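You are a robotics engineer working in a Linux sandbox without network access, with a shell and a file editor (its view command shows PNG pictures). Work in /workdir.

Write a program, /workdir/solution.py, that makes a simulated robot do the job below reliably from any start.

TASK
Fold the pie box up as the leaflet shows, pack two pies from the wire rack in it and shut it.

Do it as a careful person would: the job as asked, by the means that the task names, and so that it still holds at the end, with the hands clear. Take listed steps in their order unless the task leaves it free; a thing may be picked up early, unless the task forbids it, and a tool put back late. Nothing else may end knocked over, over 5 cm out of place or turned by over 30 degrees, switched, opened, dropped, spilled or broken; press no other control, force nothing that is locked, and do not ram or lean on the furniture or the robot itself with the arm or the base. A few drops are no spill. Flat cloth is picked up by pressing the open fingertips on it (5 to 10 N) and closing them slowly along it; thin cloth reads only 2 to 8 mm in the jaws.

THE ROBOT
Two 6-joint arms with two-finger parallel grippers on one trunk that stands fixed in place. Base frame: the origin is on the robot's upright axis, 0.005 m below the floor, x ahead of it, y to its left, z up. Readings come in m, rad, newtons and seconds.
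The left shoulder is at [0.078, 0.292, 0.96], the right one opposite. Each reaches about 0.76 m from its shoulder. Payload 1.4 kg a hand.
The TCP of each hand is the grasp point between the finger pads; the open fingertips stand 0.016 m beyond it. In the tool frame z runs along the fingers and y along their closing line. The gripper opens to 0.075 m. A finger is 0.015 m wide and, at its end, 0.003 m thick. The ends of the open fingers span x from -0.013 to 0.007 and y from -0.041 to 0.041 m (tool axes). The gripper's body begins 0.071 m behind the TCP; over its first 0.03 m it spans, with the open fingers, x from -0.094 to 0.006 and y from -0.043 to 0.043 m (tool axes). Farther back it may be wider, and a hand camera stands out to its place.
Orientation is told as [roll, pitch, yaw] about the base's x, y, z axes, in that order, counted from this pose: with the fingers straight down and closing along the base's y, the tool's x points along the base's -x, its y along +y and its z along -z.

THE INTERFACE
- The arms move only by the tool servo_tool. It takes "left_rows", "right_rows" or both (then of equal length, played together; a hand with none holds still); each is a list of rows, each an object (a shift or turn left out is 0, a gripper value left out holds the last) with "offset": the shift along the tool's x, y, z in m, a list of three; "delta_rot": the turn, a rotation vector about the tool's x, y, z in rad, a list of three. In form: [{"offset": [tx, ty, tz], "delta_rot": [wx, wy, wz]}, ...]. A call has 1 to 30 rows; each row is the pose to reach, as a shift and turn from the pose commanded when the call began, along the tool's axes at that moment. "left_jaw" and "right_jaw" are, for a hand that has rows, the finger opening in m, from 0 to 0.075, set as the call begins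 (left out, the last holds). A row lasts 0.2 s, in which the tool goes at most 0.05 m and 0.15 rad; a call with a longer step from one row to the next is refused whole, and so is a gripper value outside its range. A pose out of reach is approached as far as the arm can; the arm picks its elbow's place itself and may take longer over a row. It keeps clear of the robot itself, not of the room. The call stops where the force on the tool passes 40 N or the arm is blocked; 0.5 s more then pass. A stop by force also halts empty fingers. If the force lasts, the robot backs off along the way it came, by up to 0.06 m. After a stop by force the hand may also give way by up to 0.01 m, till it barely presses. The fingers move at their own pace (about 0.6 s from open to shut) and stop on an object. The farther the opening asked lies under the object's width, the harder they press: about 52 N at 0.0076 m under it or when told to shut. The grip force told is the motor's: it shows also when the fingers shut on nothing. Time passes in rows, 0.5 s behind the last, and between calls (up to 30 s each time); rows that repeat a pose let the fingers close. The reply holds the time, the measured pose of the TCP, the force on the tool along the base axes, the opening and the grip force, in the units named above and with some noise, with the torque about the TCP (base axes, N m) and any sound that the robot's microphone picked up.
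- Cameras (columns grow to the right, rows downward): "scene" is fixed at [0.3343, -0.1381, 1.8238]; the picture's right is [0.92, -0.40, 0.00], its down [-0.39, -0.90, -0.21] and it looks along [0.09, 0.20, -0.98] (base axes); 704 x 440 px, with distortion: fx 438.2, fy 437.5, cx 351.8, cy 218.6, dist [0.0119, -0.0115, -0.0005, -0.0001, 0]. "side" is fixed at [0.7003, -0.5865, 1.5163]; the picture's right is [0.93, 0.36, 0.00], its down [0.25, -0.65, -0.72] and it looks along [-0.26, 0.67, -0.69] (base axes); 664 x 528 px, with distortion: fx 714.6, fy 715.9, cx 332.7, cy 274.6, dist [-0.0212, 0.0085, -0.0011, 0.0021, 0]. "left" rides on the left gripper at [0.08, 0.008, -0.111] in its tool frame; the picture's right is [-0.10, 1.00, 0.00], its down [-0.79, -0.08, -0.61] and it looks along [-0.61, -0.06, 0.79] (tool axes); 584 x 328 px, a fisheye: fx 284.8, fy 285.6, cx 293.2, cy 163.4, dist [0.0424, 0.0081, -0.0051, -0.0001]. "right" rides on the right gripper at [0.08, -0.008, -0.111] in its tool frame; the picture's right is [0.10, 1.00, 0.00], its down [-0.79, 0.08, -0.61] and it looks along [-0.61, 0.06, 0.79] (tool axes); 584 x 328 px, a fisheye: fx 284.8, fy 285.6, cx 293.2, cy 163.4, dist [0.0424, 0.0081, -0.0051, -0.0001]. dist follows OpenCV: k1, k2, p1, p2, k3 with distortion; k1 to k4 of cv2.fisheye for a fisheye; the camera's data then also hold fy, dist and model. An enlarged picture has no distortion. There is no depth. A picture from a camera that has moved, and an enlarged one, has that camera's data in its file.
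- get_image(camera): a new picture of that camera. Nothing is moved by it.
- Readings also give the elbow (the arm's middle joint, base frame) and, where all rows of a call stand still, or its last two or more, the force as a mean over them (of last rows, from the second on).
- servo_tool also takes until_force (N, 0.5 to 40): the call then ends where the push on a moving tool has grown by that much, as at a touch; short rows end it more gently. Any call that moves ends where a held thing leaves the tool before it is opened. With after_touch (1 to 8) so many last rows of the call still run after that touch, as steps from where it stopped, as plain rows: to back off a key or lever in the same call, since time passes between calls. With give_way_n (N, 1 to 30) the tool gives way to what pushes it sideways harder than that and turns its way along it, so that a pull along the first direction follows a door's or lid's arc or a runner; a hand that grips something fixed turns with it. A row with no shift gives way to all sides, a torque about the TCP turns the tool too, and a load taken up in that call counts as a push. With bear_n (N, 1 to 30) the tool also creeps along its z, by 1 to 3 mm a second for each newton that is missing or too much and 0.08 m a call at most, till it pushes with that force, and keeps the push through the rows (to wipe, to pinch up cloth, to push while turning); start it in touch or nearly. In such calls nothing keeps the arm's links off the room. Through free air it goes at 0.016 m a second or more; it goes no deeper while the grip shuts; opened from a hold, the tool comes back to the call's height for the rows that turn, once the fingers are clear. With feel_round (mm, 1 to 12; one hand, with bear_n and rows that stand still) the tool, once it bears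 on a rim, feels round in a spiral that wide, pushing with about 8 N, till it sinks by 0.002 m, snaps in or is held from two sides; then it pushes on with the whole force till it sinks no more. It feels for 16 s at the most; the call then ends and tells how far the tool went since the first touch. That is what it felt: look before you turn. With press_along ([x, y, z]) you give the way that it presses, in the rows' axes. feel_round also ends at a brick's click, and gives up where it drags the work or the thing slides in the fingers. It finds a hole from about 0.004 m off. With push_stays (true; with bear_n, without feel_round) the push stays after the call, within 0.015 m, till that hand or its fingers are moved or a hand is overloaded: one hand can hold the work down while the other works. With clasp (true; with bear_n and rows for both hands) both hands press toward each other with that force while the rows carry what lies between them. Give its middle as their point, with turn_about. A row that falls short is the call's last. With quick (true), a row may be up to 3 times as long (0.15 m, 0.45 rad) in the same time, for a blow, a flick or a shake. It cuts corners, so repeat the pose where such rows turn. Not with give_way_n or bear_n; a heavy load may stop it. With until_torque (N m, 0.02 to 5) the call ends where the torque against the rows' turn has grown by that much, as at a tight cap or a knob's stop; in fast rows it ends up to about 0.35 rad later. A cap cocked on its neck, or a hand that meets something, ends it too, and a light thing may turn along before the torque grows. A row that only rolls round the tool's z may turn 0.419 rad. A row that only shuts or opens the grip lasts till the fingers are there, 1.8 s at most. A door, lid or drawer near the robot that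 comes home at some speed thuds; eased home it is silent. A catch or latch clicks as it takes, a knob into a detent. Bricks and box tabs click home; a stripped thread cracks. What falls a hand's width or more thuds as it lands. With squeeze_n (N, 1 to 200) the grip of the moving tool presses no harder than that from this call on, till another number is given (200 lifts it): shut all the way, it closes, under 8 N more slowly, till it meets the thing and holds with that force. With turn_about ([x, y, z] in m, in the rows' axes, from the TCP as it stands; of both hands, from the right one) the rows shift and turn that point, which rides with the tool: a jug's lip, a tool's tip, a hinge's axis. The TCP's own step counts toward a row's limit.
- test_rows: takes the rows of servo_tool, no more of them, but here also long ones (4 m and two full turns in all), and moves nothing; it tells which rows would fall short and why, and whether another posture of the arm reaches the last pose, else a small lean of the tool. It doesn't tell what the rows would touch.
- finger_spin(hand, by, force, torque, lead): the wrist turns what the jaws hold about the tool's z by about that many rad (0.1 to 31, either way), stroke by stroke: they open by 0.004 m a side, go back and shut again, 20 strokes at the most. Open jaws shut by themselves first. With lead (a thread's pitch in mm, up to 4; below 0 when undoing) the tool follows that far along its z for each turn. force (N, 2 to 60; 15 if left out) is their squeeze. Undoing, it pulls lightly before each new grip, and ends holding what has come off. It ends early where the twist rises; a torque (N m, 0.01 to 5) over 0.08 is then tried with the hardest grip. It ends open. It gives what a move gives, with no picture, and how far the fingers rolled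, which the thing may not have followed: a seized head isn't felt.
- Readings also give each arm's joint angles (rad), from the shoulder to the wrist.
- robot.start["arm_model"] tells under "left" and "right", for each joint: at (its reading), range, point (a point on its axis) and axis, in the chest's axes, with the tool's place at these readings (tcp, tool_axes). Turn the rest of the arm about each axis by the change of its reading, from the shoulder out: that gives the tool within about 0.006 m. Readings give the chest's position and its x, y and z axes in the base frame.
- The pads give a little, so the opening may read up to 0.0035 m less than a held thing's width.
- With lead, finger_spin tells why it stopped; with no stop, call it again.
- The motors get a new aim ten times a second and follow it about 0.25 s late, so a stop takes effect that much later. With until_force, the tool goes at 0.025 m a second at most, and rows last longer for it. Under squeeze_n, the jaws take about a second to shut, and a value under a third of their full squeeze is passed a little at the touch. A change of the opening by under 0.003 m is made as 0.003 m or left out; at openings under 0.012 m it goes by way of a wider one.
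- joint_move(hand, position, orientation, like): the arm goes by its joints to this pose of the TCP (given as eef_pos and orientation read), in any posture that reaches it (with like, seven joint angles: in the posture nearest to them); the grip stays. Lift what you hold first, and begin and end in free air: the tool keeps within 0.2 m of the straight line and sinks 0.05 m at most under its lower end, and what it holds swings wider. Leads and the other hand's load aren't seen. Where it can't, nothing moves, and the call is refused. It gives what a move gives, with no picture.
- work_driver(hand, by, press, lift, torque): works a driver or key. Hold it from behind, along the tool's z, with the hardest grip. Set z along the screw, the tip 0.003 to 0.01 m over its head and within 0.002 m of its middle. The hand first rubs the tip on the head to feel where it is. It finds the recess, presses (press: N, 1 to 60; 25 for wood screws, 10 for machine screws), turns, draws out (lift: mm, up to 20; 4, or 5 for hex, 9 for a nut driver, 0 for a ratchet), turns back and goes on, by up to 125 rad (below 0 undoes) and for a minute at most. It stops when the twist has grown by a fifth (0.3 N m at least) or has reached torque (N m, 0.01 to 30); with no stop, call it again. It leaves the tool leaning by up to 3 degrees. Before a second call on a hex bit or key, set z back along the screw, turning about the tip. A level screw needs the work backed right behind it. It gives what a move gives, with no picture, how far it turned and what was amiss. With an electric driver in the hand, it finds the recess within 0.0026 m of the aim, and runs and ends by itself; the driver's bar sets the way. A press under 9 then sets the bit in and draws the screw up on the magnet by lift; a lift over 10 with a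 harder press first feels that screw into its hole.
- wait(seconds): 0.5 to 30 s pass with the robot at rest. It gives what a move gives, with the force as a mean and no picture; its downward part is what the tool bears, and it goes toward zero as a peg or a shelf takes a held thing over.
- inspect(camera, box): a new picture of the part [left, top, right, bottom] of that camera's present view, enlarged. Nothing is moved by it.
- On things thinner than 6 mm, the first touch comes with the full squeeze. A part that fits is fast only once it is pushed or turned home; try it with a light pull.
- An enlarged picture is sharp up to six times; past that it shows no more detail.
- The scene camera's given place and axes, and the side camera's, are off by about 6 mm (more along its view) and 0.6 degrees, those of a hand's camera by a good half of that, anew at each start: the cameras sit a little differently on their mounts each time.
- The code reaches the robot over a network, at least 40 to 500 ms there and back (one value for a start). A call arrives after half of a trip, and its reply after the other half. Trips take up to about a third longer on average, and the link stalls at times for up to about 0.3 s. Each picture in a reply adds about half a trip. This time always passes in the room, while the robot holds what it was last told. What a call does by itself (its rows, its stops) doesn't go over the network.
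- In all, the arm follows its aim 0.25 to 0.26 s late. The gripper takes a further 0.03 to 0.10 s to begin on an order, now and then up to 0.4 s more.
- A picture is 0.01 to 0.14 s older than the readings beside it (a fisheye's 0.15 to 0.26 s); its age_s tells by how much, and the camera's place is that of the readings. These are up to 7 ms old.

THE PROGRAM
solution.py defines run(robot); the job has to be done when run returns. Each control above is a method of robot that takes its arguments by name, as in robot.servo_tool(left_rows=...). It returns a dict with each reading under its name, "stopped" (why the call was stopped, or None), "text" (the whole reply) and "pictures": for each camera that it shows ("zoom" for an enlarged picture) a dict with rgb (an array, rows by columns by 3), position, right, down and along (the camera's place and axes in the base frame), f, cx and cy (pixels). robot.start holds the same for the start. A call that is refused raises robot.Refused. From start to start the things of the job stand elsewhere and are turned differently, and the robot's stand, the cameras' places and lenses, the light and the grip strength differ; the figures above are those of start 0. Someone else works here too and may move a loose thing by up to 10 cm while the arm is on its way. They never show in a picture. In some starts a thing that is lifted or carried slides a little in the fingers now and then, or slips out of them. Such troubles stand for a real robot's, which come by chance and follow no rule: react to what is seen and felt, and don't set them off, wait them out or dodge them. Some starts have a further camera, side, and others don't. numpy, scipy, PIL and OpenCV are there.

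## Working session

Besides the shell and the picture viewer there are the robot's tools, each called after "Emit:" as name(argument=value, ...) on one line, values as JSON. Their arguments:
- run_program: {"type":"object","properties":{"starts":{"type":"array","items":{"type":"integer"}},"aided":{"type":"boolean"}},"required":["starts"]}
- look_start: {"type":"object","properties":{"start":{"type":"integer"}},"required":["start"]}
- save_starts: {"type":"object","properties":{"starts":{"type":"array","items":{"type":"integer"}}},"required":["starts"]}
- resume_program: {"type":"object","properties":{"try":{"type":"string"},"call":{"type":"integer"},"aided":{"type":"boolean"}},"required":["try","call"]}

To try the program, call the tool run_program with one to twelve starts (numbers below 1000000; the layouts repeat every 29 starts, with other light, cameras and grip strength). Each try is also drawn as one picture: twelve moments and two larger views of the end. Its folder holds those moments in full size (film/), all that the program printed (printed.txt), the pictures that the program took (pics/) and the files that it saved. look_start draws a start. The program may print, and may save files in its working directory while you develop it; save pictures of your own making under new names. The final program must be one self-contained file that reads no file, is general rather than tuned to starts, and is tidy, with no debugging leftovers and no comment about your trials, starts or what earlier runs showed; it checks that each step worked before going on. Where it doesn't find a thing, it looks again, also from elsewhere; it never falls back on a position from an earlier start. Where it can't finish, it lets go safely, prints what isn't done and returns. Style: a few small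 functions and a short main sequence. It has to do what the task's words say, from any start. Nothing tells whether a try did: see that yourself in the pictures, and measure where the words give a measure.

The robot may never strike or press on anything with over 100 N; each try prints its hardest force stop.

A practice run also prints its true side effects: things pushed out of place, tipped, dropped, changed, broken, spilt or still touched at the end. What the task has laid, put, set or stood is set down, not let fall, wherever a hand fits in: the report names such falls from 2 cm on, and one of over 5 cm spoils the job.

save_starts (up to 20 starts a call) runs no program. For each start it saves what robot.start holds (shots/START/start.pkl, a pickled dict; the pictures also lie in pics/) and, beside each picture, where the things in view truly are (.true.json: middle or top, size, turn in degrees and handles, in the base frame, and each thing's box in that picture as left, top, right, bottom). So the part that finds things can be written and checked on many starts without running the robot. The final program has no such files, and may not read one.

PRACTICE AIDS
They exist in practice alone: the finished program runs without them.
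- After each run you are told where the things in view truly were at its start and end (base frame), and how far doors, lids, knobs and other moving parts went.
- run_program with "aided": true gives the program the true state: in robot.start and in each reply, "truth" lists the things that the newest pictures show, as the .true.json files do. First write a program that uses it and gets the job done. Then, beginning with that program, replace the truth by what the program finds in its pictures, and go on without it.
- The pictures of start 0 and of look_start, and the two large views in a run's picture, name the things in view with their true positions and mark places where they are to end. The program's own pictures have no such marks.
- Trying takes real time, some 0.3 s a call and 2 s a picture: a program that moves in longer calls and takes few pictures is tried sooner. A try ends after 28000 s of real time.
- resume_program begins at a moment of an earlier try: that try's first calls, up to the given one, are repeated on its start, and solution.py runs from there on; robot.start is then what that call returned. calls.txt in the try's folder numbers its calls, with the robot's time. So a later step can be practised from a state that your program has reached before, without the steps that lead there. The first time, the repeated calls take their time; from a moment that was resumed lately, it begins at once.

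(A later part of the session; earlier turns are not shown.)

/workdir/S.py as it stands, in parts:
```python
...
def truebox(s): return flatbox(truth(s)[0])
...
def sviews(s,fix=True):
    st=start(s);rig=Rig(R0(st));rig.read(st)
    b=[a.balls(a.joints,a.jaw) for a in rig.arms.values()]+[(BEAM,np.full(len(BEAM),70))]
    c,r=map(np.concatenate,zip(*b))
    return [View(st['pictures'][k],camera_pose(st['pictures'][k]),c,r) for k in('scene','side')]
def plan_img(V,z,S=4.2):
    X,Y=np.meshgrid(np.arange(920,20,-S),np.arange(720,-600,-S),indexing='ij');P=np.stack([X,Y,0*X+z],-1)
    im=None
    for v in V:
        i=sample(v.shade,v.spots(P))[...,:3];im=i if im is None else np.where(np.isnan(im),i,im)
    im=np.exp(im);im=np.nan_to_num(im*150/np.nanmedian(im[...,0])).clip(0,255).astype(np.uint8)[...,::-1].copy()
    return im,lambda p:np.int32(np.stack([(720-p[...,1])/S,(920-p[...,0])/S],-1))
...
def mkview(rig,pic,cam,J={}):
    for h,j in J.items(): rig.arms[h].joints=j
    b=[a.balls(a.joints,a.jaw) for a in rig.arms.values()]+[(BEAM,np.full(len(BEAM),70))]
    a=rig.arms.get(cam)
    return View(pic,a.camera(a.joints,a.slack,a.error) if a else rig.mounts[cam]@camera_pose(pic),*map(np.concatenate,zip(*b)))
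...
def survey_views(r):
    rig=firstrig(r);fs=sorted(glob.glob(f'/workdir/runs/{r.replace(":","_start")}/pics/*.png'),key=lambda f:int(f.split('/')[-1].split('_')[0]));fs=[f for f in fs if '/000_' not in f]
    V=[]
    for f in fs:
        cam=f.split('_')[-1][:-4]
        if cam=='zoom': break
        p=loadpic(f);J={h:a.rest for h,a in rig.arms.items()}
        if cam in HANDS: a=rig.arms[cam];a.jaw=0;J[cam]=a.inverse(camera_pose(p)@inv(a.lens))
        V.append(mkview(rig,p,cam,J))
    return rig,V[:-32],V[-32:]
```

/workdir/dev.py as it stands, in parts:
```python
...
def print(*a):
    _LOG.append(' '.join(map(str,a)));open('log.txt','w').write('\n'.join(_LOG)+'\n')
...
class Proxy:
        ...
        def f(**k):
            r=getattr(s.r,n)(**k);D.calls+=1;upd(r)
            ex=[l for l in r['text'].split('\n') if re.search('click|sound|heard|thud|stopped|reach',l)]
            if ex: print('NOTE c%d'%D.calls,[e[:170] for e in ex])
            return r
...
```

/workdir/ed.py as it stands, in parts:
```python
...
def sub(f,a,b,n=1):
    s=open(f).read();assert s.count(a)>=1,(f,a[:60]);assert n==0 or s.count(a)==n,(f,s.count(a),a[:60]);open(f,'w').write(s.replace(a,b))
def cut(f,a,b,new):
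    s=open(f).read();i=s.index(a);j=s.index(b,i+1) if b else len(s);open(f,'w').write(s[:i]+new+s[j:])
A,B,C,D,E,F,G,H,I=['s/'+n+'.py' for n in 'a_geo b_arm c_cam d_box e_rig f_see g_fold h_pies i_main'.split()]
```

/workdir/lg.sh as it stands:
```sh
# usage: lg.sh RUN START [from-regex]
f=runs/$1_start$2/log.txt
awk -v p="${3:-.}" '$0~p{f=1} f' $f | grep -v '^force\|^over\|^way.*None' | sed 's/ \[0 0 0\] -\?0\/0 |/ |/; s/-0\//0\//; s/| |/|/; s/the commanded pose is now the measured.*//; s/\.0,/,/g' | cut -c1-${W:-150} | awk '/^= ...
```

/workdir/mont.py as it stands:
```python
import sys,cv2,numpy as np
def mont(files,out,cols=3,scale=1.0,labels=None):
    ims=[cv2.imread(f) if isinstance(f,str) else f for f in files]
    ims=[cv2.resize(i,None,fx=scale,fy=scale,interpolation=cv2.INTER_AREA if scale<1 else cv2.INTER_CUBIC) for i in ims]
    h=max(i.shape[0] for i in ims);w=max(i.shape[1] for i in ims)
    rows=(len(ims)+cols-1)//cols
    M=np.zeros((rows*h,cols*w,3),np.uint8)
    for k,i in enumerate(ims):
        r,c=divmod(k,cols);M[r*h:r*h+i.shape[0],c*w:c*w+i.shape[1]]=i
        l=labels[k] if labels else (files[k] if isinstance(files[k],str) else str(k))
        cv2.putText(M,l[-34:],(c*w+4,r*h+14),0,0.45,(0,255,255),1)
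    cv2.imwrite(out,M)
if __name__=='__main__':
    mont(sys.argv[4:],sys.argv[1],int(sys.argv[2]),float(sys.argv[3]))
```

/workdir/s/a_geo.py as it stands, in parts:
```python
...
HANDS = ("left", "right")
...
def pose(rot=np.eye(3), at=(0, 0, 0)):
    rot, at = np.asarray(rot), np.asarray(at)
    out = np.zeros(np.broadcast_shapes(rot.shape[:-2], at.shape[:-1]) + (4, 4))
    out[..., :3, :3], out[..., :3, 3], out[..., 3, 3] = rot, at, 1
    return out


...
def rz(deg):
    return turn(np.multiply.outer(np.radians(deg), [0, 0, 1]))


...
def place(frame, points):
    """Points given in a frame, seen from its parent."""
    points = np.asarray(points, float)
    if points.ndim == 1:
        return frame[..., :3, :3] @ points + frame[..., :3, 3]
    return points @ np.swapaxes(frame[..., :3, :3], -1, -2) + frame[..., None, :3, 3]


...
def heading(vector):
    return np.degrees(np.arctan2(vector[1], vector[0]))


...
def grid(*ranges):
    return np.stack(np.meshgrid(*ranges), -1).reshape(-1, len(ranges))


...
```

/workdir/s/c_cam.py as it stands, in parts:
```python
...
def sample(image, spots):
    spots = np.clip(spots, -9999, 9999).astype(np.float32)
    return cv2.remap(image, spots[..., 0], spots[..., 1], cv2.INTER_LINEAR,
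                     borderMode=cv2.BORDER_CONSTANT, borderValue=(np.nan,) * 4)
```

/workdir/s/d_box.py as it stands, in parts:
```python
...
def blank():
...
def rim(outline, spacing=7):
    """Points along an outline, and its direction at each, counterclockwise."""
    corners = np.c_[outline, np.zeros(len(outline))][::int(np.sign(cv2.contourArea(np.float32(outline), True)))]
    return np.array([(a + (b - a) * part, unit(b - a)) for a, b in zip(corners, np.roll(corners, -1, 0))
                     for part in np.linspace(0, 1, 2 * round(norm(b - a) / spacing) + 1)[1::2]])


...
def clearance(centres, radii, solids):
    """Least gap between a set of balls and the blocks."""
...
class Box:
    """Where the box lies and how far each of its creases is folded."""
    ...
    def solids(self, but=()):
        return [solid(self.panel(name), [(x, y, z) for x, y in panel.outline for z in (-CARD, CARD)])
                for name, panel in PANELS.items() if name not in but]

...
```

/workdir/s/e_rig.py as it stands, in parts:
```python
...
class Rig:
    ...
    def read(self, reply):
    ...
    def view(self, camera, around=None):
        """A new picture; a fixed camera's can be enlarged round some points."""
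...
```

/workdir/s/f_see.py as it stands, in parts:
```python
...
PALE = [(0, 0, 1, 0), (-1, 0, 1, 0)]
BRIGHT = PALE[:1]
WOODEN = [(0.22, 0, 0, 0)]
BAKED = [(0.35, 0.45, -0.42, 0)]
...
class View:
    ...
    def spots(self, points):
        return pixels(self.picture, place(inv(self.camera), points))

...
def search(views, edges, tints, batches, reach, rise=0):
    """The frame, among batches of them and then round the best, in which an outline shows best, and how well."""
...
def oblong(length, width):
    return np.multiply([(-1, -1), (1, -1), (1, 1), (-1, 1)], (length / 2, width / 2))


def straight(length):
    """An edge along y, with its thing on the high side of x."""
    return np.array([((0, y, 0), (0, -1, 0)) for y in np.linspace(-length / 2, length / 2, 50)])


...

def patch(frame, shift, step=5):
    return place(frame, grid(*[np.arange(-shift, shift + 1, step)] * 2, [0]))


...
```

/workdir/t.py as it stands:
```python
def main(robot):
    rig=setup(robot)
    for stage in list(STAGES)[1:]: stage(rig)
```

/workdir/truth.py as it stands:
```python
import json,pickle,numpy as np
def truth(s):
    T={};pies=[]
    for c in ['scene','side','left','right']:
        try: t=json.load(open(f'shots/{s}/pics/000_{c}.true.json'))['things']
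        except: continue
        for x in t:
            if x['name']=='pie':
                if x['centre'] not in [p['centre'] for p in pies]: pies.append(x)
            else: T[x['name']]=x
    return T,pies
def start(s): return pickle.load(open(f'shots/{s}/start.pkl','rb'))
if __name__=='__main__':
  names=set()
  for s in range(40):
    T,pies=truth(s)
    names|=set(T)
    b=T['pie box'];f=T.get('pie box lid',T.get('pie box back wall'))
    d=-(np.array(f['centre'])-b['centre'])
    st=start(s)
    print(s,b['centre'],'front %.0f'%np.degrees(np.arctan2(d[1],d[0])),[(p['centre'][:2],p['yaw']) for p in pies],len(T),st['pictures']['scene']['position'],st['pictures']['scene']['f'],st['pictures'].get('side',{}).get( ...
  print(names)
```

```bash
cd /workdir && W=110 bash lg.sh 082 120 shut_lid | cut -c1-5000; cat build.py; cat dev.py
```

```text
== shut_lid () ck1114 plan 0.50 [l, 0.28, -30, 1, r, 0.14, 0, -20, 55]; released (45, -1) c1138 [4 0 0] -1/0 |FL48 |e[0 1 -1] w71 P[3 0 -3]; pressed c1167 [5 3 0] -2/0 |FL8 |e[-1 8 9] w40 P[-2 0 -8]; up c1169 [7 4 0] -3/0 |LID82 FL25 |e[2 -1 1] w71 P[-1 0 0]; look 0.16 err(-28 3 2 BW51>61 FL27>87) c1175 [7 3 0] -3/0 |LB88 BW51 LID55; spot 0.42; look 0.15 err(-27 6 -180 BW51>91 LID55>90 FL27>75) c1185 [-44 21 0] 179/0 |; spot 0.42; look 0.15 err(-28 6 -180 BW51>91 LID55>90 FL27>75) c1195 [-44 21 0] 179/0 |; spot 0.42; look 0.14 err(-27 6 180 BW51>92 LID55>89 FL27>76 RW90>76) c1205 [-43 20 0] 179/0 |; spot 0.43; TROUBLE in look the box can't be made out c1209 [-44 22 0] 179/0 |e[-2 0 3] w0 P[0 0 -2] |e[-1 -1 0] w0 P[0 0 ; look 0.14 err(-28 6 -180 BW51>91 LID55>90 FL27>75 RW90>77) c1218 [-44 21 0] 179/0 |; spot 0.42; look 0.14 err(-27 6 -180 BW51>91 LID55>90 FL27>75) c1228 [-43 21 0] 179/0 |; spot 0.42; look 0.14 err(-27 6 -180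 BW51>91 LID55>90 FL27>75 RW90>77) c1238 [-39 21 0] 178/0 |; spot 0.42; look 0.15 err(-28 6 -180 BW51>91 LID55>91 FL27>75) c1248 [-44 21 0] 179/0 |; spot 0.42; EXC Trouble("the box can't be made out") [('run', 1833), ('main', 1839), ('close_lid', 1718), ('attempt', 1658; END [('-3 33 15', 0), ('-3 -34 15', 0)] LS89 RS90 LF90 RF90 LB88 FW89 WT90 IW89 BW51 LID55 LW90 RB90 FL27 RW90; 
# usage: build.py [run_startN:call ...]  -> embeds those checkpoints
import sys,glob,pickle,zlib,base64
src=''.join(open(f).read() for f in sorted(glob.glob('s/[a-y]_*.py'))+['dev.py','t.py'])
CK=[]
for a in sys.argv[1:]:
    r,s,c=a.split(':');K=pickle.load(open(f'runs/{r}_start{s}/ck.pkl','rb'));m=[(t,k) for t,k in K.items() if pickle.loads(k)['D']['calls']==int(c)];assert m,a;CK+=m
    print(a,m[0][0],[l[:60] for l in open(f'runs/{r}_start{s}/calls.txt') if l.split()[0].strip(':.')==c])
src+=f"\nSTATES={base64.b64encode(zlib.compress(pickle.dumps(CK)))!r}\n"
open('solution.py','w').write(src);compile(src,'s','exec')
import symtable,builtins
def undefined(t,G):
    return [(t.get_name(),s.get_name()) for s in t.get_symbols() if s.is_global() and s.is_referenced() and s.get_name() not in G]+[u for c in t.get_children() for u in undefined(c,G)]
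T=symtable.symtable(src,'s','exec');u=undefined(T,{s.get_name() for s in T.get_symbols() if s.is_assigned() or s.is_imported()}|set(dir(builtins)));assert not u,u
import pickle,time,re,traceback,base64,zlib
np.set_printoptions(precision=1,suppress=True,linewidth=200)
_LOG=[];_print=print
def print(*a):
    _LOG.append(' '.join(map(str,a)));open('log.txt','w').write('\n'.join(_LOG)+'\n')
SH={'left side':'LS','right side':'RS','left front ear':'LF','right front ear':'RF','left back ear':'LB','right back ear':'RB','front wall':'FW','wall top':'WT','inner wall':'IW','back wall':'BW','lid':'LID','flap':'FL','left wing':'LW','right wing':'RW'}
TN={'flap':' lid flap','left wing':' left lid wing','right wing':' right lid wing','base':''}
CEN={'base':(0,0),'back wall':(-94.7,0),'front wall':(94.8,0),'lid':(-184.2,0),'left side':(0,-107.2),'right side':(0,107.2)}
class D: ang={};told={};B=None;G=None;ims=[];rig=None;pies=[];tilt=0;calls=0;shots=[];ck={};plan='';T={};troubles=0;rack=None;snaps=[]
def upd(r):
    T={t['name']:t for t in r.get('truth',[])};nm=lambda k:'pie box'+TN.get(k,' '+k)
    D.pies=[t for t in r.get('truth',[]) if t['name']=='pie'] or D.pies;D.rack=T.get('wire rack',D.rack)
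    D.ang.update({k:T[nm(k)]['now'] for k in SH if nm(k) in T})
    D.T={**D.T,**T} if 'time' not in r else T;T=D.T
    if 'pie box' in T:
        b=T['pie box'];D.tilt=b['tilt'];m=Box(pose(),D.ang);n=[k for k in CEN if nm(k) in T]
        a=np.array([complex(*place(m.panel(k),[*CEN[k],0])[:2]) for k in n]);c=np.array([complex(*T[nm(k)]['centre'][:2]) for k in n])*1000
        y0=heading(D.B[:3,0]) if D.B is not None else 0;q=np.exp(1j*np.radians((b['yaw']-y0)%180-90+y0))
        q=np.sum((c-c.mean())*np.conj(a-a.mean()))+q*2000*(D.B is not None);q/=abs(q)+1e-9;o=c.mean()-q*a.mean()
        D.B=pose(rz(np.degrees(np.angle(q))),[o.real,o.imag,(b['centre'][2]+sum(b['foot_top_z']))/3*1000])
class Proxy:
    def __init__(s,robot,start): s.r=robot;s.start=start;s.Refused=robot.Refused
    def __getattr__(s,n):
        def f(**k):
            r=getattr(s.r,n)(**k);D.calls+=1;upd(r)
            ex=[l for l in r['text'].split('\n') if re.search('click|sound|heard|thud|stopped|reach',l)]
            if ex: print('NOTE c%d'%D.calls,[e[:170] for e in ex])
            return r
        return f
def note(*a): pass
SNAP=[0,0,{}];f0=lambda v:' '.join('%d'%round(x) for x in v)
def rep(label='',*hs,plain=False,**k):
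    o=label;rig=D.rig
    if o.startswith('plan'): D.plan=re.sub(r'np\.\w+|[\'()]','',o);return
    if o.startswith('=='): rig.wait(.5);o+=' ck%d'%D.calls;checkpoint(rig)
    if o=='look':
        b=k['box'];o+=' %.2f'%k['seen']
        if D.G is not None:
            d=inv(D.G@D.B)@b.frame;o+=' err(%s)'%' '.join([f0([*d[:2,3],heading(d[:3,0])])]+['%s%.0f>%.0f'%(SH[n],v,b.angles[n]) for n,v in D.ang.items() if abs(v-b.angles[n])>4])
        else: o+=' '+' '.join('%s%.0f'%(SH[n],b.angles[n]) for n in SH if abs(b.angles[n]-rig.seen.angles[n])>3)
    if o.startswith('check'):
        a,b,c=map(float,o.split()[1:]);o=D.plan+(' '+o)*(b-a>.04 or a<.35);D.plan=''
    if not plain:
        o+=' c%d'%D.calls
        if D.G is not None:
            d=inv(rig.box.frame)@D.G@D.B;ch={k:v for k,v in D.ang.items() if abs(v-D.told.get(k,0))>1.9};D.told.update(ch)
            o+=' [%s] %.0f/%.0f |'%(f0(d[:3,3]),heading(d[:3,0]),D.tilt)+' '.join('%s%.0f'%(SH[k],v) for k,v in ch.items())
        for h in hs: a=rig.arms[h];R=rig.box.frame[:3,:3].T;o+=' |e[%s] w%.0f P[%s]'%(f0(R@(place(a.now(),[0,0,16])-place(a.true(a.goal),[0,0,16]))),a.jaw,f0(R@np.linalg.lstsq(a.strain(a.joints,np.eye(3)[:,None],np.array([0,0,14.])).T,a.load+a.goal-a.joints,rcond=None)[0]))
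    print(o)
    if k.get('trouble'):
        snap(label[:30]);D.troubles+=1
        if D.troubles>5: raise RuntimeError('enough')
    if k.get('snap') and SNAP[0]:
        SNAP[1]+=1
        if SNAP[1]%SNAP[0]==0: snap(label,**SNAP[2])
def snap(label='',cam='side',p=(-20,0,40),half=150):
    rig=copy(D.rig);rig.mounts={**rig.mounts,'side':pose()};cam=cam if cam in rig.robot.start['pictures'] else 'scene';im=rig.view(cam,None if cam in HANDS else place(rig.box.frame,p)+grid([-half,half],[0],[0]).tolist()+0 if 0 else place(rig.box.frame,p)+half*np.r_[np.eye(3),-np.eye(3)]).picture['rgb']
    im=cv2.resize(im[...,::-1],None,fx=400/im.shape[1],fy=400/im.shape[1],interpolation=cv2.INTER_AREA);im=cv2.copyMakeBorder(im,0,400,0,0,0)[:316].copy()
    cv2.putText(im,label+' c%d'%D.calls,(3,13),0,0.4,(0,255,255),1);D.ims.append(im)
    L=D.ims+[0*im]*(-len(D.ims)%4 if len(D.ims)>4 else 0);cv2.imwrite('snaps.jpg',np.vstack([np.hstack(L[i:i+4]) for i in range(0,len(L),4)]))
def pack(v): return {**v.picture,'rgb':cv2.imencode('.jpg',v.picture['rgb'],[1,97,7,0x111111])[1]},v.camera
def checkpoint(rig):
    st={k:v for k,v in rig.robot.start.items() if k not in('pictures','truth')}
    st['pictures']={c:{**p,'rgb':p['rgb'].shape} for c,p in rig.robot.start['pictures'].items()}
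    D.ck[round(rig.reply['time'],1)]=pickle.dumps(dict(start=st,arms={h:vars(a) for h,a in rig.arms.items()},box=vars(rig.box),seen=vars(rig.seen),D={k:getattr(D,k) for k in('ang','B','G','calls')},
        rig={k:v for k,v in vars(rig).items() if k not in('robot','arms','box','reply','seen')}))
_views,_look=box_views,look_at_box
def box_views(rig):
    V=_views(rig)
    if D.G is not None:
        T=D.G@D.B;T[2,3]=rig.box.frame[2,3]
        D.shots.append(dict(views=[pack(v) for v in V],balls=[a.balls(a.joints,a.jaw) for a in rig.arms.values()],guess=vars(rig.box).copy(),true=(T,dict(D.ang)),tilt=D.tilt,call=D.calls))
    return V
def setup(robot):
    t=robot.start.get('time',0)
    if t==0:
        upd(robot.start);rig=D.rig=Rig(Proxy(robot,robot.start))
        if int(robot.start['left_eef_pos'][1]*1e4)%2: rig.mounts.pop('side',None);print('no side')
        survey(rig)
        if D.B is not None: D.G=rig.box.frame@inv(D.B)
        return rig
    CK=pickle.loads(zlib.decompress(base64.b64decode(STATES)));q=np.array(robot.start['left_joint angles'])[JOINTS]
    c=min((pickle.loads(c) for tt,c in CK if abs(tt-t)<3),key=lambda c:norm(c['arms']['left']['joints']-q))
    for p in c['start']['pictures'].values(): p['rgb']=np.zeros(p['rgb'],np.uint8)
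    rig=D.rig=Rig(Proxy(robot,c['start']));vars(rig).update({k:v for k,v in c['rig'].items() if k in vars(rig)});vars(rig.box).update(c['box']);rig.seen=Box(c['seen']['frame'],c['seen']['angles'])
    for h,a in rig.arms.items(): vars(a).update(c['arms'][h])
    for k,v in c['D'].items(): setattr(D,k,v)
    rig.read(robot.start);rep('resume');return rig
def run(robot):
    try: main(robot)
    except Exception as e: print('EXC',repr(e),[(f.name,f.lineno) for f in traceback.extract_tb(e.__traceback__)])
    pickle.dump(D.ck,open('ck.pkl','wb'));pickle.dump(D.shots,open('shots.pkl','wb'))
    with suppress(Exception): print('END',[(f0(place(inv(D.B),np.array(p['centre'])*1000)),p['tilt']) for p in D.pies],' '.join('%s%.0f'%(SH[k],v) for k,v in D.ang.items()));D.rig.approach();snap('end',half=130)
```

```bash
cd /workdir && awk '/== shut_lid/{f=1} f' runs/082_start120/log.txt | cut -c1-150 | head -45; ls runs/082_start120/film | head -30; ls runs/082_start120/pics | sort -n | tail -70 | tr '\n' ' '; cat pics.py
```

```text
== shut_lid () ck1114
way 0.2 None
plan 0.50 [l, 0.28, -30, 1, r, 0.14, 0, -20, 55]
force c1123 [1 0 0] 0/0 | |e[-3 0 0] w0 P[1 0 -1]
force c1124 [3 -1 0] 0/0 | |e[1 2 -3] w0 P[0 0 0]
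force c1125 [6 0 0] 0/0 | |e[-1 0 1] w0 P[1 -1 0]
force c1126 [0 0 0] 0/0 |BW57 LID3 |e[-2 0 0] w22 P[1 0 0]
force c1127 [0 0 0] 0/0 |BW66 |e[-2 -1 1] w45 P[2 0 -1]
force c1128 [0 -1 0] 0/0 |BW78 |e[0 1 0] w69 P[2 0 -1]
force c1129 [0 0 0] -0/0 |BW89 LID5 |e[-1 1 0] w74 P[2 0 -1]
force c1130 [1 -1 0] 0/0 |LID10 |e[0 1 0] w74 P[3 0 -1]
force c1131 [0 -1 0] 0/0 |LID18 |e[1 4 1] w74 P[2 0 -1]
force c1132 [0 -1 0] 0/0 |LID23 |e[-1 0 3] w74 P[2 -1 -1]
force c1133 [0 -1 0] 0/0 |LID31 |e[0 -1 3] w74 P[2 0 -2]
force c1134 [0 -1 0] 0/0 |LID38 |e[-2 0 3] w74 P[3 0 -3]
force c1135 [0 0 0] 0/0 |LID47 |e[-2 0 1] w74 P[4 0 -4]
force c1136 [0 0 0] 0/0 |LID56 |e[-2 0 -1] w71 P[4 0 -4]
released (45, -1) c1138 [4 0 0] -1/0 |FL48 |e[0 1 -1] w71 P[3 0 -3]
force c1141 [6 0 0] -1/0 | |e[2 1 -2] w71 P[1 0 -1] |e[3 -3 -2] w40 P[0 1 -1]
force c1142 [6 0 0] -1/0 |FL58 |e[2 1 -2] w71 P[0 1 0] |e[1 -2 -1] w40 P[0 1 -1]
force c1144 [6 0 0] -0/0 |FL63 |e[1 0 -1] w71 P[0 1 0] |e[2 4 4] w40 P[-1 0 -1]
force c1145 [6 0 0] -0/0 |LID63 FL66 |e[-1 -2 -2] w71 P[-1 1 1] |e[2 3 4] w40 P[-1 0 -2]
force c1146 [6 0 0] -0/0 |LB90 BW85 LID72 |e[-2 -3 -3] w71 P[-2 2 2] |e[3 1 -1] w40 P[-1 0 -1]
force c1147 [4 0 0] -0/0 |LID76 RB90 |e[-2 -4 -3] w71 P[-2 2 3] |e[3 0 0] w40 P[-2 1 -2]
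force c1148 [3 1 0] -1/0 |LID79 |e[-2 -3 -2] w71 P[-1 2 3] |e[6 1 1] w40 P[-3 1 -2]
force c1149 [3 1 0] -0/0 |LID83 FL58 |e[-2 -3 -2] w71 P[-1 3 3] |e[5 2 1] w40 P[-3 1 -2]
force c1150 [2 2 0] -2/0 | |e[-2 -1 -2] w71 P[0 3 3] |e[4 1 -1] w40 P[-4 0 -2]
force c1151 [1 3 0] -2/0 |FL55 |e[-2 0 -1] w71 P[1 3 3] |e[2 -2 -1] w40 P[-4 1 -2]
force c1152 [2 3 0] -2/0 |LID85 |e[-2 0 -1] w71 P[2 2 3] |e[2 -1 0] w40 P[-4 2 -3]
force c1153 [2 3 0] -2/0 |FL50 |e[-1 0 -2] w71 P[3 2 3] |e[2 2 1] w40 P[-4 1 -3]
force c1154 [2 3 0] -2/0 | |e[-1 0 -1] w71 P[3 2 3] |e[0 4 4] w40 P[-3 1 -2]
force c1155 [3 3 0] -2/0 |FL46 |e[0 1 -2] w71 P[3 2 4] |e[0 3 5] w40 P[-3 1 -3]
force c1156 [3 3 0] -2/0 |LID88 FL38 |e[0 1 -1] w71 P[3 2 4] |e[0 3 5] w40 P[-3 1 -4]
force c1157 [4 3 1] -2/1 |BW87 FL33 |e[0 0 0] w71 P[3 1 4] |e[0 2 5] w40 P[-3 2 -5]
force c1158 [4 3 1] -2/1 | |e[0 0 1] w71 P[4 1 3] |e[0 -3 -1] w40 P[-3 2 -6]
force c1159 [4 3 1] -2/1 | |e[1 0 1] w71 P[3 1 3] |e[1 -2 -6] w40 P[-2 0 -3]
force c1160 [5 3 1] -2/1 |FL36 |e[1 0 0] w71 P[3 1 3] |e[1 0 0] w40 P[-2 1 -3]
force c1163 [5 3 0] -2/0 |FL29 |e[1 0 1] w71 P[2 1 3] |e[0 4 5] w40 P[-2 -1 -5]
force c1166 [5 3 0] -2/0 |LID90 FL14 |e[1 0 1] w71 P[1 1 3] |e[-1 8 9] w40 P[-2 0 -8]
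pressed c1167 [5 3 0] -2/0 |FL8 |e[-1 8 9] w40 P[-2 0 -8]
up c1169 [7 4 0] -3/0 |LID82 FL25 |e[2 -1 1] w71 P[-1 0 0]
look 0.16 err(-28 3 2 BW51>61 FL27>87) c1175 [7 3 0] -3/0 |LB88 BW51 LID55
spot 0.42
look 0.15 err(-27 6 -180 BW51>91 LID55>90 FL27>75) c1185 [-44 21 0] 179/0 |
spot 0.42
00_0s.png
01_58s.png
02_149s.png
03_238s.png
04_378s.png
05_730s.png
06_900s.png
07_1241s.png
08_1535s.png
09_1901s.png
10_2605s.png
11_2874s.png
1189_right.json 1189_right.png 1243_zoom.json 1243_zoom.png 1244_left.json 1244_left.png 1245_right.json 1245_right.png 1250_zoom.json 1250_zoom.png 1254_zoom.json 1254_zoom.png 1255_left.json 1255_left.png 1256_right.json 1256_right.png 1260_zoom.json 1260_zoom.png 1264_zoom.json 1264_zoom.png 1265_left.json 1265_left.png 1266_right.json 1266_right.png 1270_zoom.json 1270_zoom.png 1274_zoom.json 1274_zoom.png 1275_left.json 1275_left.png 1276_right.json 1276_right.png 1280_zoom.json 1280_zoom.png 1281_zoom.json 1281_zoom.png 1287_zoom.json 1287_zoom.png 1288_left.json 1288_left.png 1289_right.json 1289_right.png 1294_zoom.json 1294_zoom.png 1298_zoom.json 1298_zoom.png 1299_left.json 1299_left.png 1300_right.json 1300_right.png 1304_zoom.json 1304_zoom.png 1308_zoom.json 1308_zoom.png 1309_left.json 1309_left.png 1310_right.json 1310_right.png 1314_zoom.json 1314_zoom.png 1318_zoom.json 1318_zoom.png 1319_left.json 1319_left.png 1320_right.json 1320_right.png 1324_zoom.json 1324_zoom.png 1327_zoom.json 1327_zoom.png # pics.py RUN START CALL [CALL..]: pictures taken at those calls (calls.txt numbering) -> v/p.jpg
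import sys,glob,cv2,numpy as np
def pics(r,s):
    d=f'runs/{r}_start{s}';C=[int(l.split()[0]) for l in open(d+'/calls.txt') if l[0].isdigit() and l.split()[-1] in('get_image','inspect')]
    P=sorted(glob.glob(d+'/pics/*.png'),key=lambda f:int(f.split('/')[-1].split('_')[0]));P=[p for p in P if not p.split('/')[-1].startswith('000')]
    assert len(P)==len(C),(len(P),len(C));return dict(zip(C,P))
if __name__=='__main__':
    M=pics(*sys.argv[1:3]);I=[cv2.imread(M[min(M,key=lambda k:abs(k-int(c)))]) for c in sys.argv[3:]]
    I=[cv2.resize(i,None,fx=330/i.shape[0],fy=330/i.shape[0],interpolation=cv2.INTER_AREA) for i in I]
    R=[np.hstack(I[i:i+3]) for i in range(0,len(I),3)];w=max(r.shape[1] for r in R)
    cv2.imwrite('v/p.jpg',np.vstack([cv2.copyMakeBorder(r,0,0,0,w-r.shape[1],0) for r in R]))
```

View /workdir/runs/082_start120/snaps.jpg

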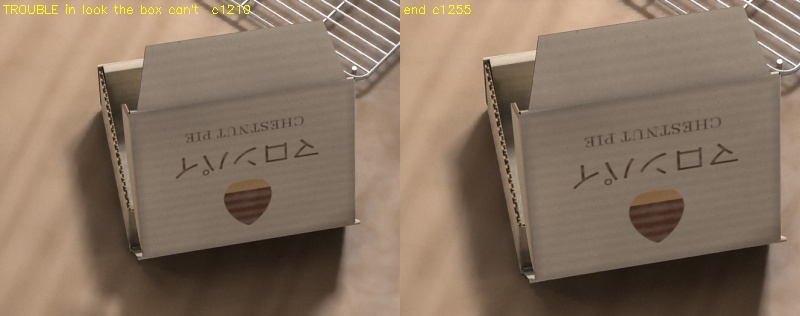

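```bash
cd /workdir && for f in runs/07[5-9]_start*/log.txt runs/08*_start*/log.txt; do awk -v n=$f '/^released/{s=$2 $3;o="";lid="";fl="";on=1} on&&/^(force|released)/{ if(match($0,/LID[0-9]+/))lid=substr($0,RSTART+3,RLENGTH-3); if(match($0,/FL[0-9]+/))fl=substr($0,RSTART+2,RLENGTH-2); k=lid"/"fl; if(k!=last)o=o" "k; last=k} /^pressed/{print substr(n,6,13),s,o;on=0}' $f; done | cut -c1-150
```

```text
075_start0/lo (15,-1)  57/47 55/55 59/66 66/71 69/74 69/82 72/93 72/105 75/101 78/95 81/95 84/93 84/97 84/99
075_start0/lo (0,-1)  /87
075_start10/l (0,-1)  /51 /62 57/70 66/76 66/79 71/89 71/100 71/104 73/110 75/110 75/108 78/104 83/99 83/96 83/93
075_start10/l (0,-1)  / 94/85
075_start11/l (0,-1)  /46 /55 /66 62/72 62/83 65/93 65/99 70/107 70/109 70/111 72/111 72/108 72/106 78/102 78/99 84/94
075_start11/l (0,-1)  /
075_start14/l (15,-1)  / /61 /69 /75 58/84 61/87 61/101 65/101 65/107 67/107 73/100 77/96 77/94 83/94 95/85
075_start18/l (0,-1)  / /62 56/70 59/80 63/85 68/89 70/98 70/106 70/108 76/104 80/100 83/97 83/94 86/92 94/86
075_start7/lo (15,-1)  /52 /56 57/67 59/74 59/79 59/92 62/99 64/106 66/106 70/103 76/99 78/96 83/93 90/89 93/87
075_start8/lo (0,-1)  / /58 /70 62/74 64/83 68/88 68/99 71/104 71/106 73/106 75/103 78/99 82/95 86/92
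078_start16/l (15,-1)  / /60 56/70 61/77 64/87 67/90 67/99 71/106 71/110 75/106 78/102 82/98 85/94 81/94 93/87
078_start17/l (15,-1)  / 54/59 57/68 62/75 65/83 65/93 68/102 68/110 71/110 71/114 72/114 76/110 76/107 80/105 85/101 85/92
078_start19/l (30,-1)  /46 /55 /64 /70 58/80 58/86 61/92 65/97 67/102 71/108 74/103 76/100 80/95 85/92
078_start20/l (30,-1)  /45 55/45 55/60 58/66 62/72 67/78 71/86 71/96 71/102 73/105 76/100 76/97 82/93 85/93
078_start22/l (15,-1)  /48 /52 /65 63/72 66/81 69/86 69/89 69/100 71/100 73/100 77/94 79/94 81/94 94/86
078_start25/l (15,-1)  /46 /54 /69 59/72 63/80 63/89 68/94 68/104 70/104 73/104 77/100 79/96 81/94 85/94 94/86
078_start27/l (15,-1)  / 57/70 59/80 62/83 67/89 67/95 71/98 71/102 75/100 78/95 80/95 84/92
078_start27/l (15,-1)  92/87 95/85
078_start4/lo (15,-1)  /49 /59 /71 /77 66/79 69/93 69/97 72/106 72/109 76/104 79/100 82/96 84/93
078_start9/lo (0,-1)  / 52/60 54/71 60/76 65/80 67/87 67/94 67/99 67/109 70/109 72/109 75/104 79/100 79/97 82/95 85/92
078_start9/lo (0,-1)  /
079_start13/l (15,-1)  / 53/ 53/62 57/71 64/78 67/78 67/86 71/95 71/105 76/102 76/99 80/96 84/93 91/88 94/85
079_start17/l (15,-1)  / 54/ 54/59 57/68 63/73 67/81 69/88 69/95 69/105 72/105 76/102 78/99 82/93 84/93 92/87
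079_start2/lo (30,-1)  /50 /52 /67 58/70 58/78 62/87 64/96 69/96 69/98 71/98 75/95 75/93 77/93 81/93 84/93 90/89 95/84
079_start21/l (15,-1)  /52 56/61 56/69 59/78 63/83 66/89 68/96 68/104 72/111 74/106 74/103 79/99 79/96 83/93 94/86
079_start27/l (30,-1)  / /64 57/77 59/81 62/86 66/92 66/102 68/102 73/100 76/95 80/95 83/93 94/86
079_start28/l (15,-1)  /48 53/54 53/65 58/72 63/78 66/85 68/92 70/100 70/103 70/108 73/108 77/103 80/98 83/94 83/92 85/92 95/85
082_start118/ (30,-1)  54/49 54/61 54/67 54/72 59/77 63/86 67/89 67/102 67/106 71/108 74/108 76/104 82/98 82/96 84/92 93/86
082_start119/ (30,-1)  /45 54/49 54/58 57/64 62/72 62/82 67/87 67/95 71/104 76/100 81/94 84/94 84/92 94/86
082_start120/ (45,-1)  /48 /58 /63 63/66 72/66 76/66 79/66 83/58 83/55 85/55 85/50 85/46 88/38 88/33 88/36 88/29 90/14
082_start121/ (30,-1)  / /64 60/78 60/82 65/91 68/97 68/106 70/106 77/102 77/100 80/96 84/93 93/86 93/84
082_start122/ (15,-1)  / 52/60 52/68 58/75 63/79 66/86 69/90 69/98 71/106 71/108 74/106 78/101 78/99 82/94 85/92 94/86
082_start125/ (30,-1)  /45 /55 /68 60/73 64/80 66/91 69/94 71/103 71/106 76/101 80/97 82/94 84/92 87/92 92/88 94/86
082_start132/ (30,-1)  / /62 /71 58/78 60/86 64/90 66/99 69/101 73/101 73/97 76/95 79/95 84/93 93/87 95/87
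082_start136/ (45,-1)  /45 52/54 52/64 55/71 63/78 65/81 68/86 68/93 68/98 70/98 72/98 76/94 80/94 82/94 87/91 95/85
082_start139/ (15,-1)  54/ 54/60 54/69 59/75 64/83 68/86 68/98 68/101 70/104 73/104 77/98 81/94 82/94 85/94 91/88 95/84
082_start140/ (45,-1)  /48 54/48 54/57 57/71 57/80 61/87 68/90 68/94 70/98 70/102 74/102 77/97 80/94 85/94 85/92 88/92 94/86
082_start141/ (30,-1)  55/47 55/53 55/60 58/70 64/76 68/81 71/88 71/97 71/109 71/111 74/111 74/108 77/108 83/101 83/98 83/93 86/93 95/85
```

```bash
cd /workdir && python3 - <<'E'
s=open('S.py').read()
s=s.replace("""        V.append(mkview(rig,p,cam,J))
    return rig,V[:-32],V[-32:]""","""        V.append((cam,mkview(rig,p,cam,J)))
    print(r,[sum(c==h for c,_ in V) for h in HANDS],end=' ') if len(V)<33 else 0
    return rig,[v for c,v in V if c not in HANDS],[v for c,v in V if c in HANDS]""")
open('S.py','w').write(s)
E
time python3 x.py
```

```text
9:13 0.42/0.23 new(0 1) old(-2 -1) lf(-6 4 -0); 9:16 0.49/0.30 new(-4 0) old(-7 1) lf(-0 -1 -0); 9:17 0.24/0.24 new(80 -26) old(15 31) lf(-38 220 14); 9:2 0.73/0.25 new(-5 1) old(-10 0) lf(5 -11 -1); 9:21 0.58/0.30 new(0 -0) old(-9 0) lf(-29 4 -0); 9:23 0.83/0.35 new(1 -0) old(-1 0) lf(-9 -2 -0); 9:24 0.63/0.30 new(-3 0) old(-8 -0) lf(1 -9 0); 9:25 0.51/0.25 new(-7 0) old(1 0) lf(-1 -32 1); 9:26 0.45/0.29 new(-5 1) old(2 -0) lf(5 -17 -0); 9:27 0.39/0.33 new(1 0) old(16 -1) lf(12 -6 0); 9:28 0.45/0.30 new(-1 -0) old(-83 -11) lf(4 5 1); 9:5 0.59/0.27 new(3 -0) old(-7 -0) lf(1 -1 -0); 2:118 0.55/0.55 new(150 83) old(150 82) lf(-113 241 44); 2:119 0.74/0.29 new(2 -0) old(-15 -1) lf(-18 7 -0); 2:120 0.39/0.39 new(-28 -36) old(-34 -36) lf(2 1 -1); 2:121 0.59/0.30 new(-3 -0) old(1 -0) lf(10 -4 -0); 2:122 0.42/0.38 new(-2 0) old(-16 -1) lf(-19 12 -1); 2:125 0.26/0.26 new(-168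 7) old(-25 26) lf(14 -2 -0); 2:132 0.56/0.26 new(-2 0) old(-10 -0) lf(-4 6 -0); 2:136 0.38/0.25 new(1 0) old(-14 -0) lf(-10 -4 -1); 2:139 0.64/0.33 new(-2 -0) old(1 1) lf(7 -19 1); 2:140 0.61/0.31 new(-3 0) old(-7 0) lf(-7 -17 1); 2:141 0.71/0.29 new(2 -0) old(-20 -0) lf(-10 -16 1); 2:142 0.55/0.29 new(-3 0) old(-29 -42) lf(41 -27 -17)
real	0m37.039s
user	1m5.815s
sys	0m4.219s
```

View /workdir/v/p.jpg

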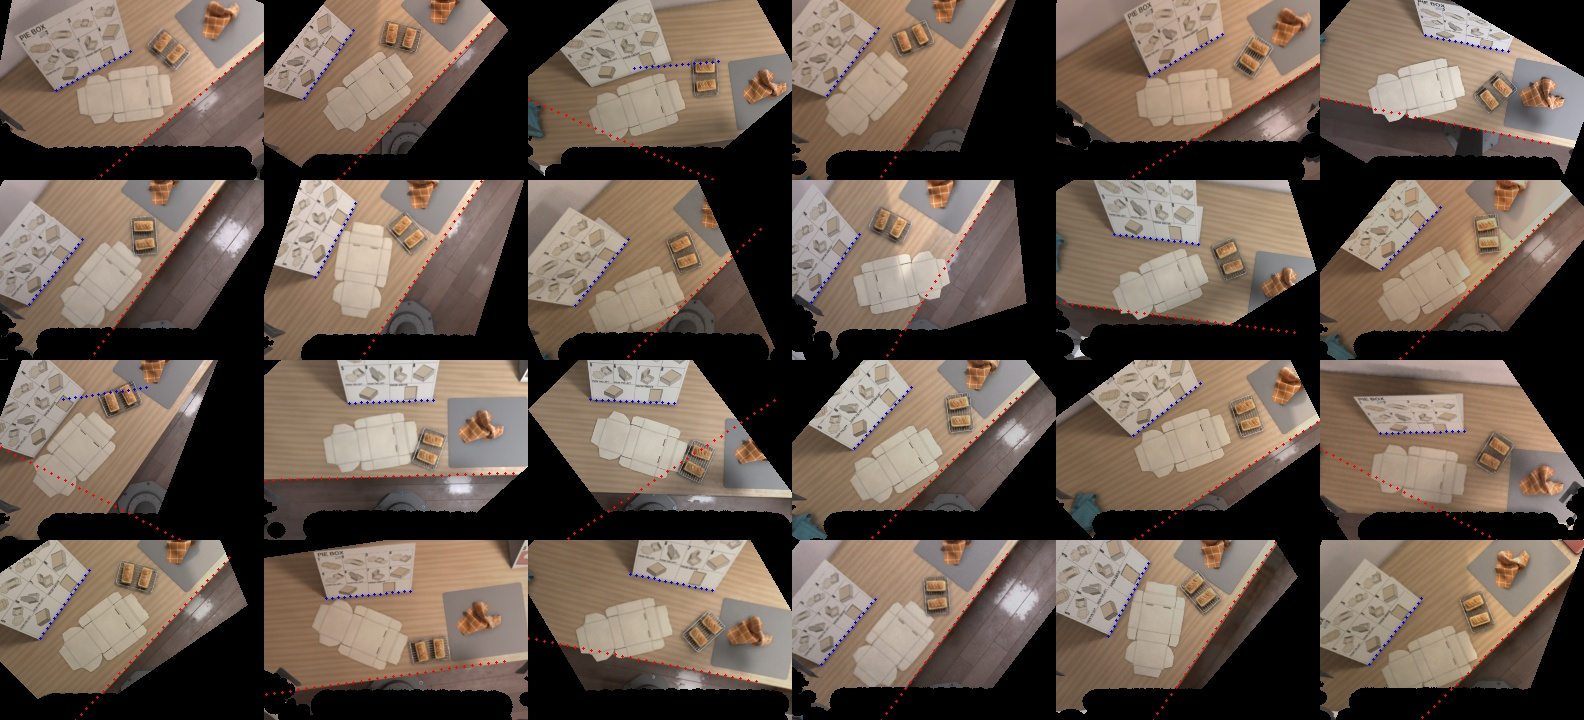

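```bash
cd /workdir && cat s/a_geo.py | sed -n 1,110p | grep -A4 '^def \(grid\|sample\|place\|moved\|solid\|clearance\|rim\)' | head -50; cat s/c_cam.py | tail -14; cat ed.py; python3 - <<'E'
from ed import *
cut(F,'def straight(length):','def patch(frame',
'''def find_brink(view, box):
    """The table's edge between the robot and the blank: the line that parts the warm colour of the wood from the floor."""
    points = patch(box.frame, 600, 8)
    warmth = sample(view.shade, view.spots(points)) @ WOODEN
    off_card = clearance(points[:, None], 0, box.solids())
    wood = np.nanmedian(warmth[(off_card > 15) & (off_card < 60)])
    floor = np.nan_to_num(np.clip((wood - 0.13 - warmth) / 0.04, -2, 1), nan=0.03) * (off_card > 15)
    lines = [pose(rz(angle), box.frame[:3, 3]) @ pose(at=[-way, 0, 0]) for angle in range(-70, 71) for way in range(60, 340, 4)]
    return max(lines, key=lambda line: floor @ ((points - line[:3, 3]) @ line[:3, 0] < 0))


def find_leaflet(views, box):
    """The lower edge of the leaflet that stands behind the blank."""
    places = grid(range(150, 420, 6), range(-300, 301, 15), [0])
    frames = (pose(rz(angle), box.frame[:3, 3]) @ pose(at=places) for angle in range(-20, 81, 2))
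    return search(views, rim(np.add(oblong(120, 410), (60, 0)), 10)[np.r_[:12, 53:106]], PALE, frames, 9)[0]


''')
sub(F,'WOODEN = [(0.22, 0, 0, 0)]','WOODEN = (1, 0, -1, 0)')
sub(F,'range(-20, 81, 2)','range(-80, 81, 2)')
E
cat > x.py <<'E'
import S
from S import *
from multiprocessing import Pool
def one(r):
    if isinstance(r,str): rig,V,T=survey_views(r);F=rig.box.frame
    else: V=sviews(r)[:1+r%2];F=truebox(r)
    t=time.time();b=find_brink(V[0],Box(F));t1=time.time()-t;l=find_leaflet(V,Box(F));k=inv(b)@l
    im,px=plan_img(V[:1],F[2,3],6.5)
    for p in px(place(b,grid([0],range(-650,650,40),[0]))): cv2.circle(im,p,1,(0,0,255),-1)
    for p in px(place(l,grid([0],range(-210,211,30),[0]))): cv2.circle(im,p,1,(255,0,0),-1)
    return '%s(%.0f %.0f)'%(str(r).split(':')[-1],k[0,3],heading(k[:,0])),im
R=[f[5:-7].replace('_start',':') for f in sorted(glob.glob('runs/079_start*/ck.pkl')+glob.glob('runs/082_start*/ck.pkl'))]+list(range(40))
o=Pool(2).map(one,R);print(' '.join(a for a,_ in o));I=[i for _,i in o]
cv2.imwrite('v/p.jpg',np.vstack([np.hstack(I[i:i+8]) for i in range(0,64,8)]))
E
time python3 x.py
```

```text
def place(frame, points):
    """Points given in a frame, seen from its parent."""
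    points = np.asarray(points, float)
    if points.ndim == 1:
        return frame[..., :3, :3] @ points + frame[..., :3, 3]
--
def moved(frame, edges):
    """Like place, for points that each come with two directions."""
    out = (edges.reshape(-1, 3) @ np.swapaxes(frame[..., :3, :3], -1, -2)).reshape(frame.shape[:-2] + edges.shape)
    out[..., 0, :] += frame[..., None, :3, 3]
    return out
--
def grid(*ranges):
    return np.stack(np.meshgrid(*ranges), -1).reshape(-1, len(ranges))


def between(a, b, count):
        if k is not None:
            r = np.minimum(x * x + y * y, 1.5)
            scale = np.polyval([k[4], k[1], k[0], 1], r)
            x, y = (x * scale + 2 * k[2] * x * y + k[3] * (r + 2 * x * x),
                    y * scale + 2 * k[3] * x * y + k[2] * (r + 2 * y * y))
    return np.stack([picture["cx"] + picture["f"] * x, picture["cy"] + picture.get("fy", picture["f"]) * y], -1)


def sample(image, spots):
    spots = np.clip(spots, -9999, 9999).astype(np.float32)
    return cv2.remap(image, spots[..., 0], spots[..., 1], cv2.INTER_LINEAR,
                     borderMode=cv2.BORDER_CONSTANT, borderValue=(np.nan,) * 4)


# tiny editing helpers (dev only)
def sub(f,a,b,n=1):
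    s=open(f).read();assert s.count(a)>=1,(f,a[:60]);assert n==0 or s.count(a)==n,(f,s.count(a),a[:60]);open(f,'w').write(s.replace(a,b))
def cut(f,a,b,new):
    s=open(f).read();i=s.index(a);j=s.index(b,i+1) if b else len(s);open(f,'w').write(s[:i]+new+s[j:])
A,B,C,D,E,F,G,H,I=['s/'+n+'.py' for n in 'a_geo b_arm c_cam d_box e_rig f_see g_fold h_pies i_main'.split()]
Still running in the background as job /tmp/bash_jobs.1000/35169d234fe5 (pid 18860).
```

```bash
cd /workdir && kill -- -$(cat /tmp/bash_jobs.1000/35169d234fe5/pid); python3 - <<'E'
from ed import *
cut(F,'def find_brink','def find_leaflet',
'''def find_brink(view, box):
    """The table's edge between the robot and the blank: the line that parts the warm colour of the wood from the floor."""
    points, middle, ways = patch(box.frame, 600, 8), box.frame[:3, 3], np.arange(-340, -60, 3)
    warmth, off_card = sample(view.shade, view.spots(points[None]))[0] @ WOODEN, clearance(points[:, None], 0, box.solids())
    wood = np.nanmedian(warmth[(off_card > 15) & (off_card < 60)])
    floor = np.nan_to_num(np.clip((wood - 0.13 - warmth) / 0.04, -2, 1), nan=0.03) * (off_card > 15)
    beyond = {angle: np.histogram((points - middle) @ rz(angle)[:, 0], np.r_[-1000, ways], weights=floor)[0].cumsum() for angle in range(-70, 71)}
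    angle = max(beyond, key=lambda angle: beyond[angle].max())
    return pose(rz(angle), middle) @ pose(at=[ways[beyond[angle].argmax()], 0, 0])


''')
E
time timeout 100 python3 - <<'E'
from S import *
V=sviews(3)[:1];F=truebox(3);t=time.time();b=find_brink(V[0],Box(F));print(time.time()-t);l=find_leaflet(V,Box(F));print(time.time()-t,inv(b)@l)
E
```

```text
0.11988377571105957
2.371669054031372 [[  0.99   0.11   0.   487.83]
 [ -0.11   0.99   0.   -82.72]
 [  0.     0.     1.     0.  ]
 [  0.     0.     0.     1.  ]]
real	0m3.183s
user	0m2.650s
sys	0m0.444s
```

```bash
cd /workdir && time timeout 500 python3 x.py
```

```text
079:21 [0, 0] 13(486 -33) 16(448 7) 17(399 10) 2(494 -3) 21(423 -1) 23(445 -37) 24(522 -7) 25(445 6) 26(-61 115) 27(64 125) 28(489 21) 5(436 -24) 118(460 -5) 119(387 -25) 120(504 -22) 121(452 -1) 122(525 -24) 125(489 36) 132(523 -16) 136(447 -6) 139(423 -28) 140(475 -5) 141(463 46) 142(-70 120) 0(492 -22) 1(453 -52) 2(506 -3) 3(486 -7) 4(461 -3) 5(448 -24) 6(464 4) 7(451 12) 8(540 -29) 9(416 7) 10(497 -3) 11(368 -21) 12(465 -44) 13(501 -35) 14(391 -29) 15(461 -10) 16(452 6) 17(362 19) 18(436 5) 19(551 -34) 20(460 -7) 21(407 -25) 22(491 -16) 23(474 -34) 24(525 -8) 25(450 6) 26(-63 115) 27(427 -16) 28(466 13) 29(512 -23) 30(506 -39) 31(454 -3) 32(401 -12) 33(468 -2) 34(435 -1) 35(477 2) 36(270 -95) 37(527 -25) 38(433 5) 39(548 3)
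real	2m2.715s
user	3m35.492s
sys	0m12.897s
```

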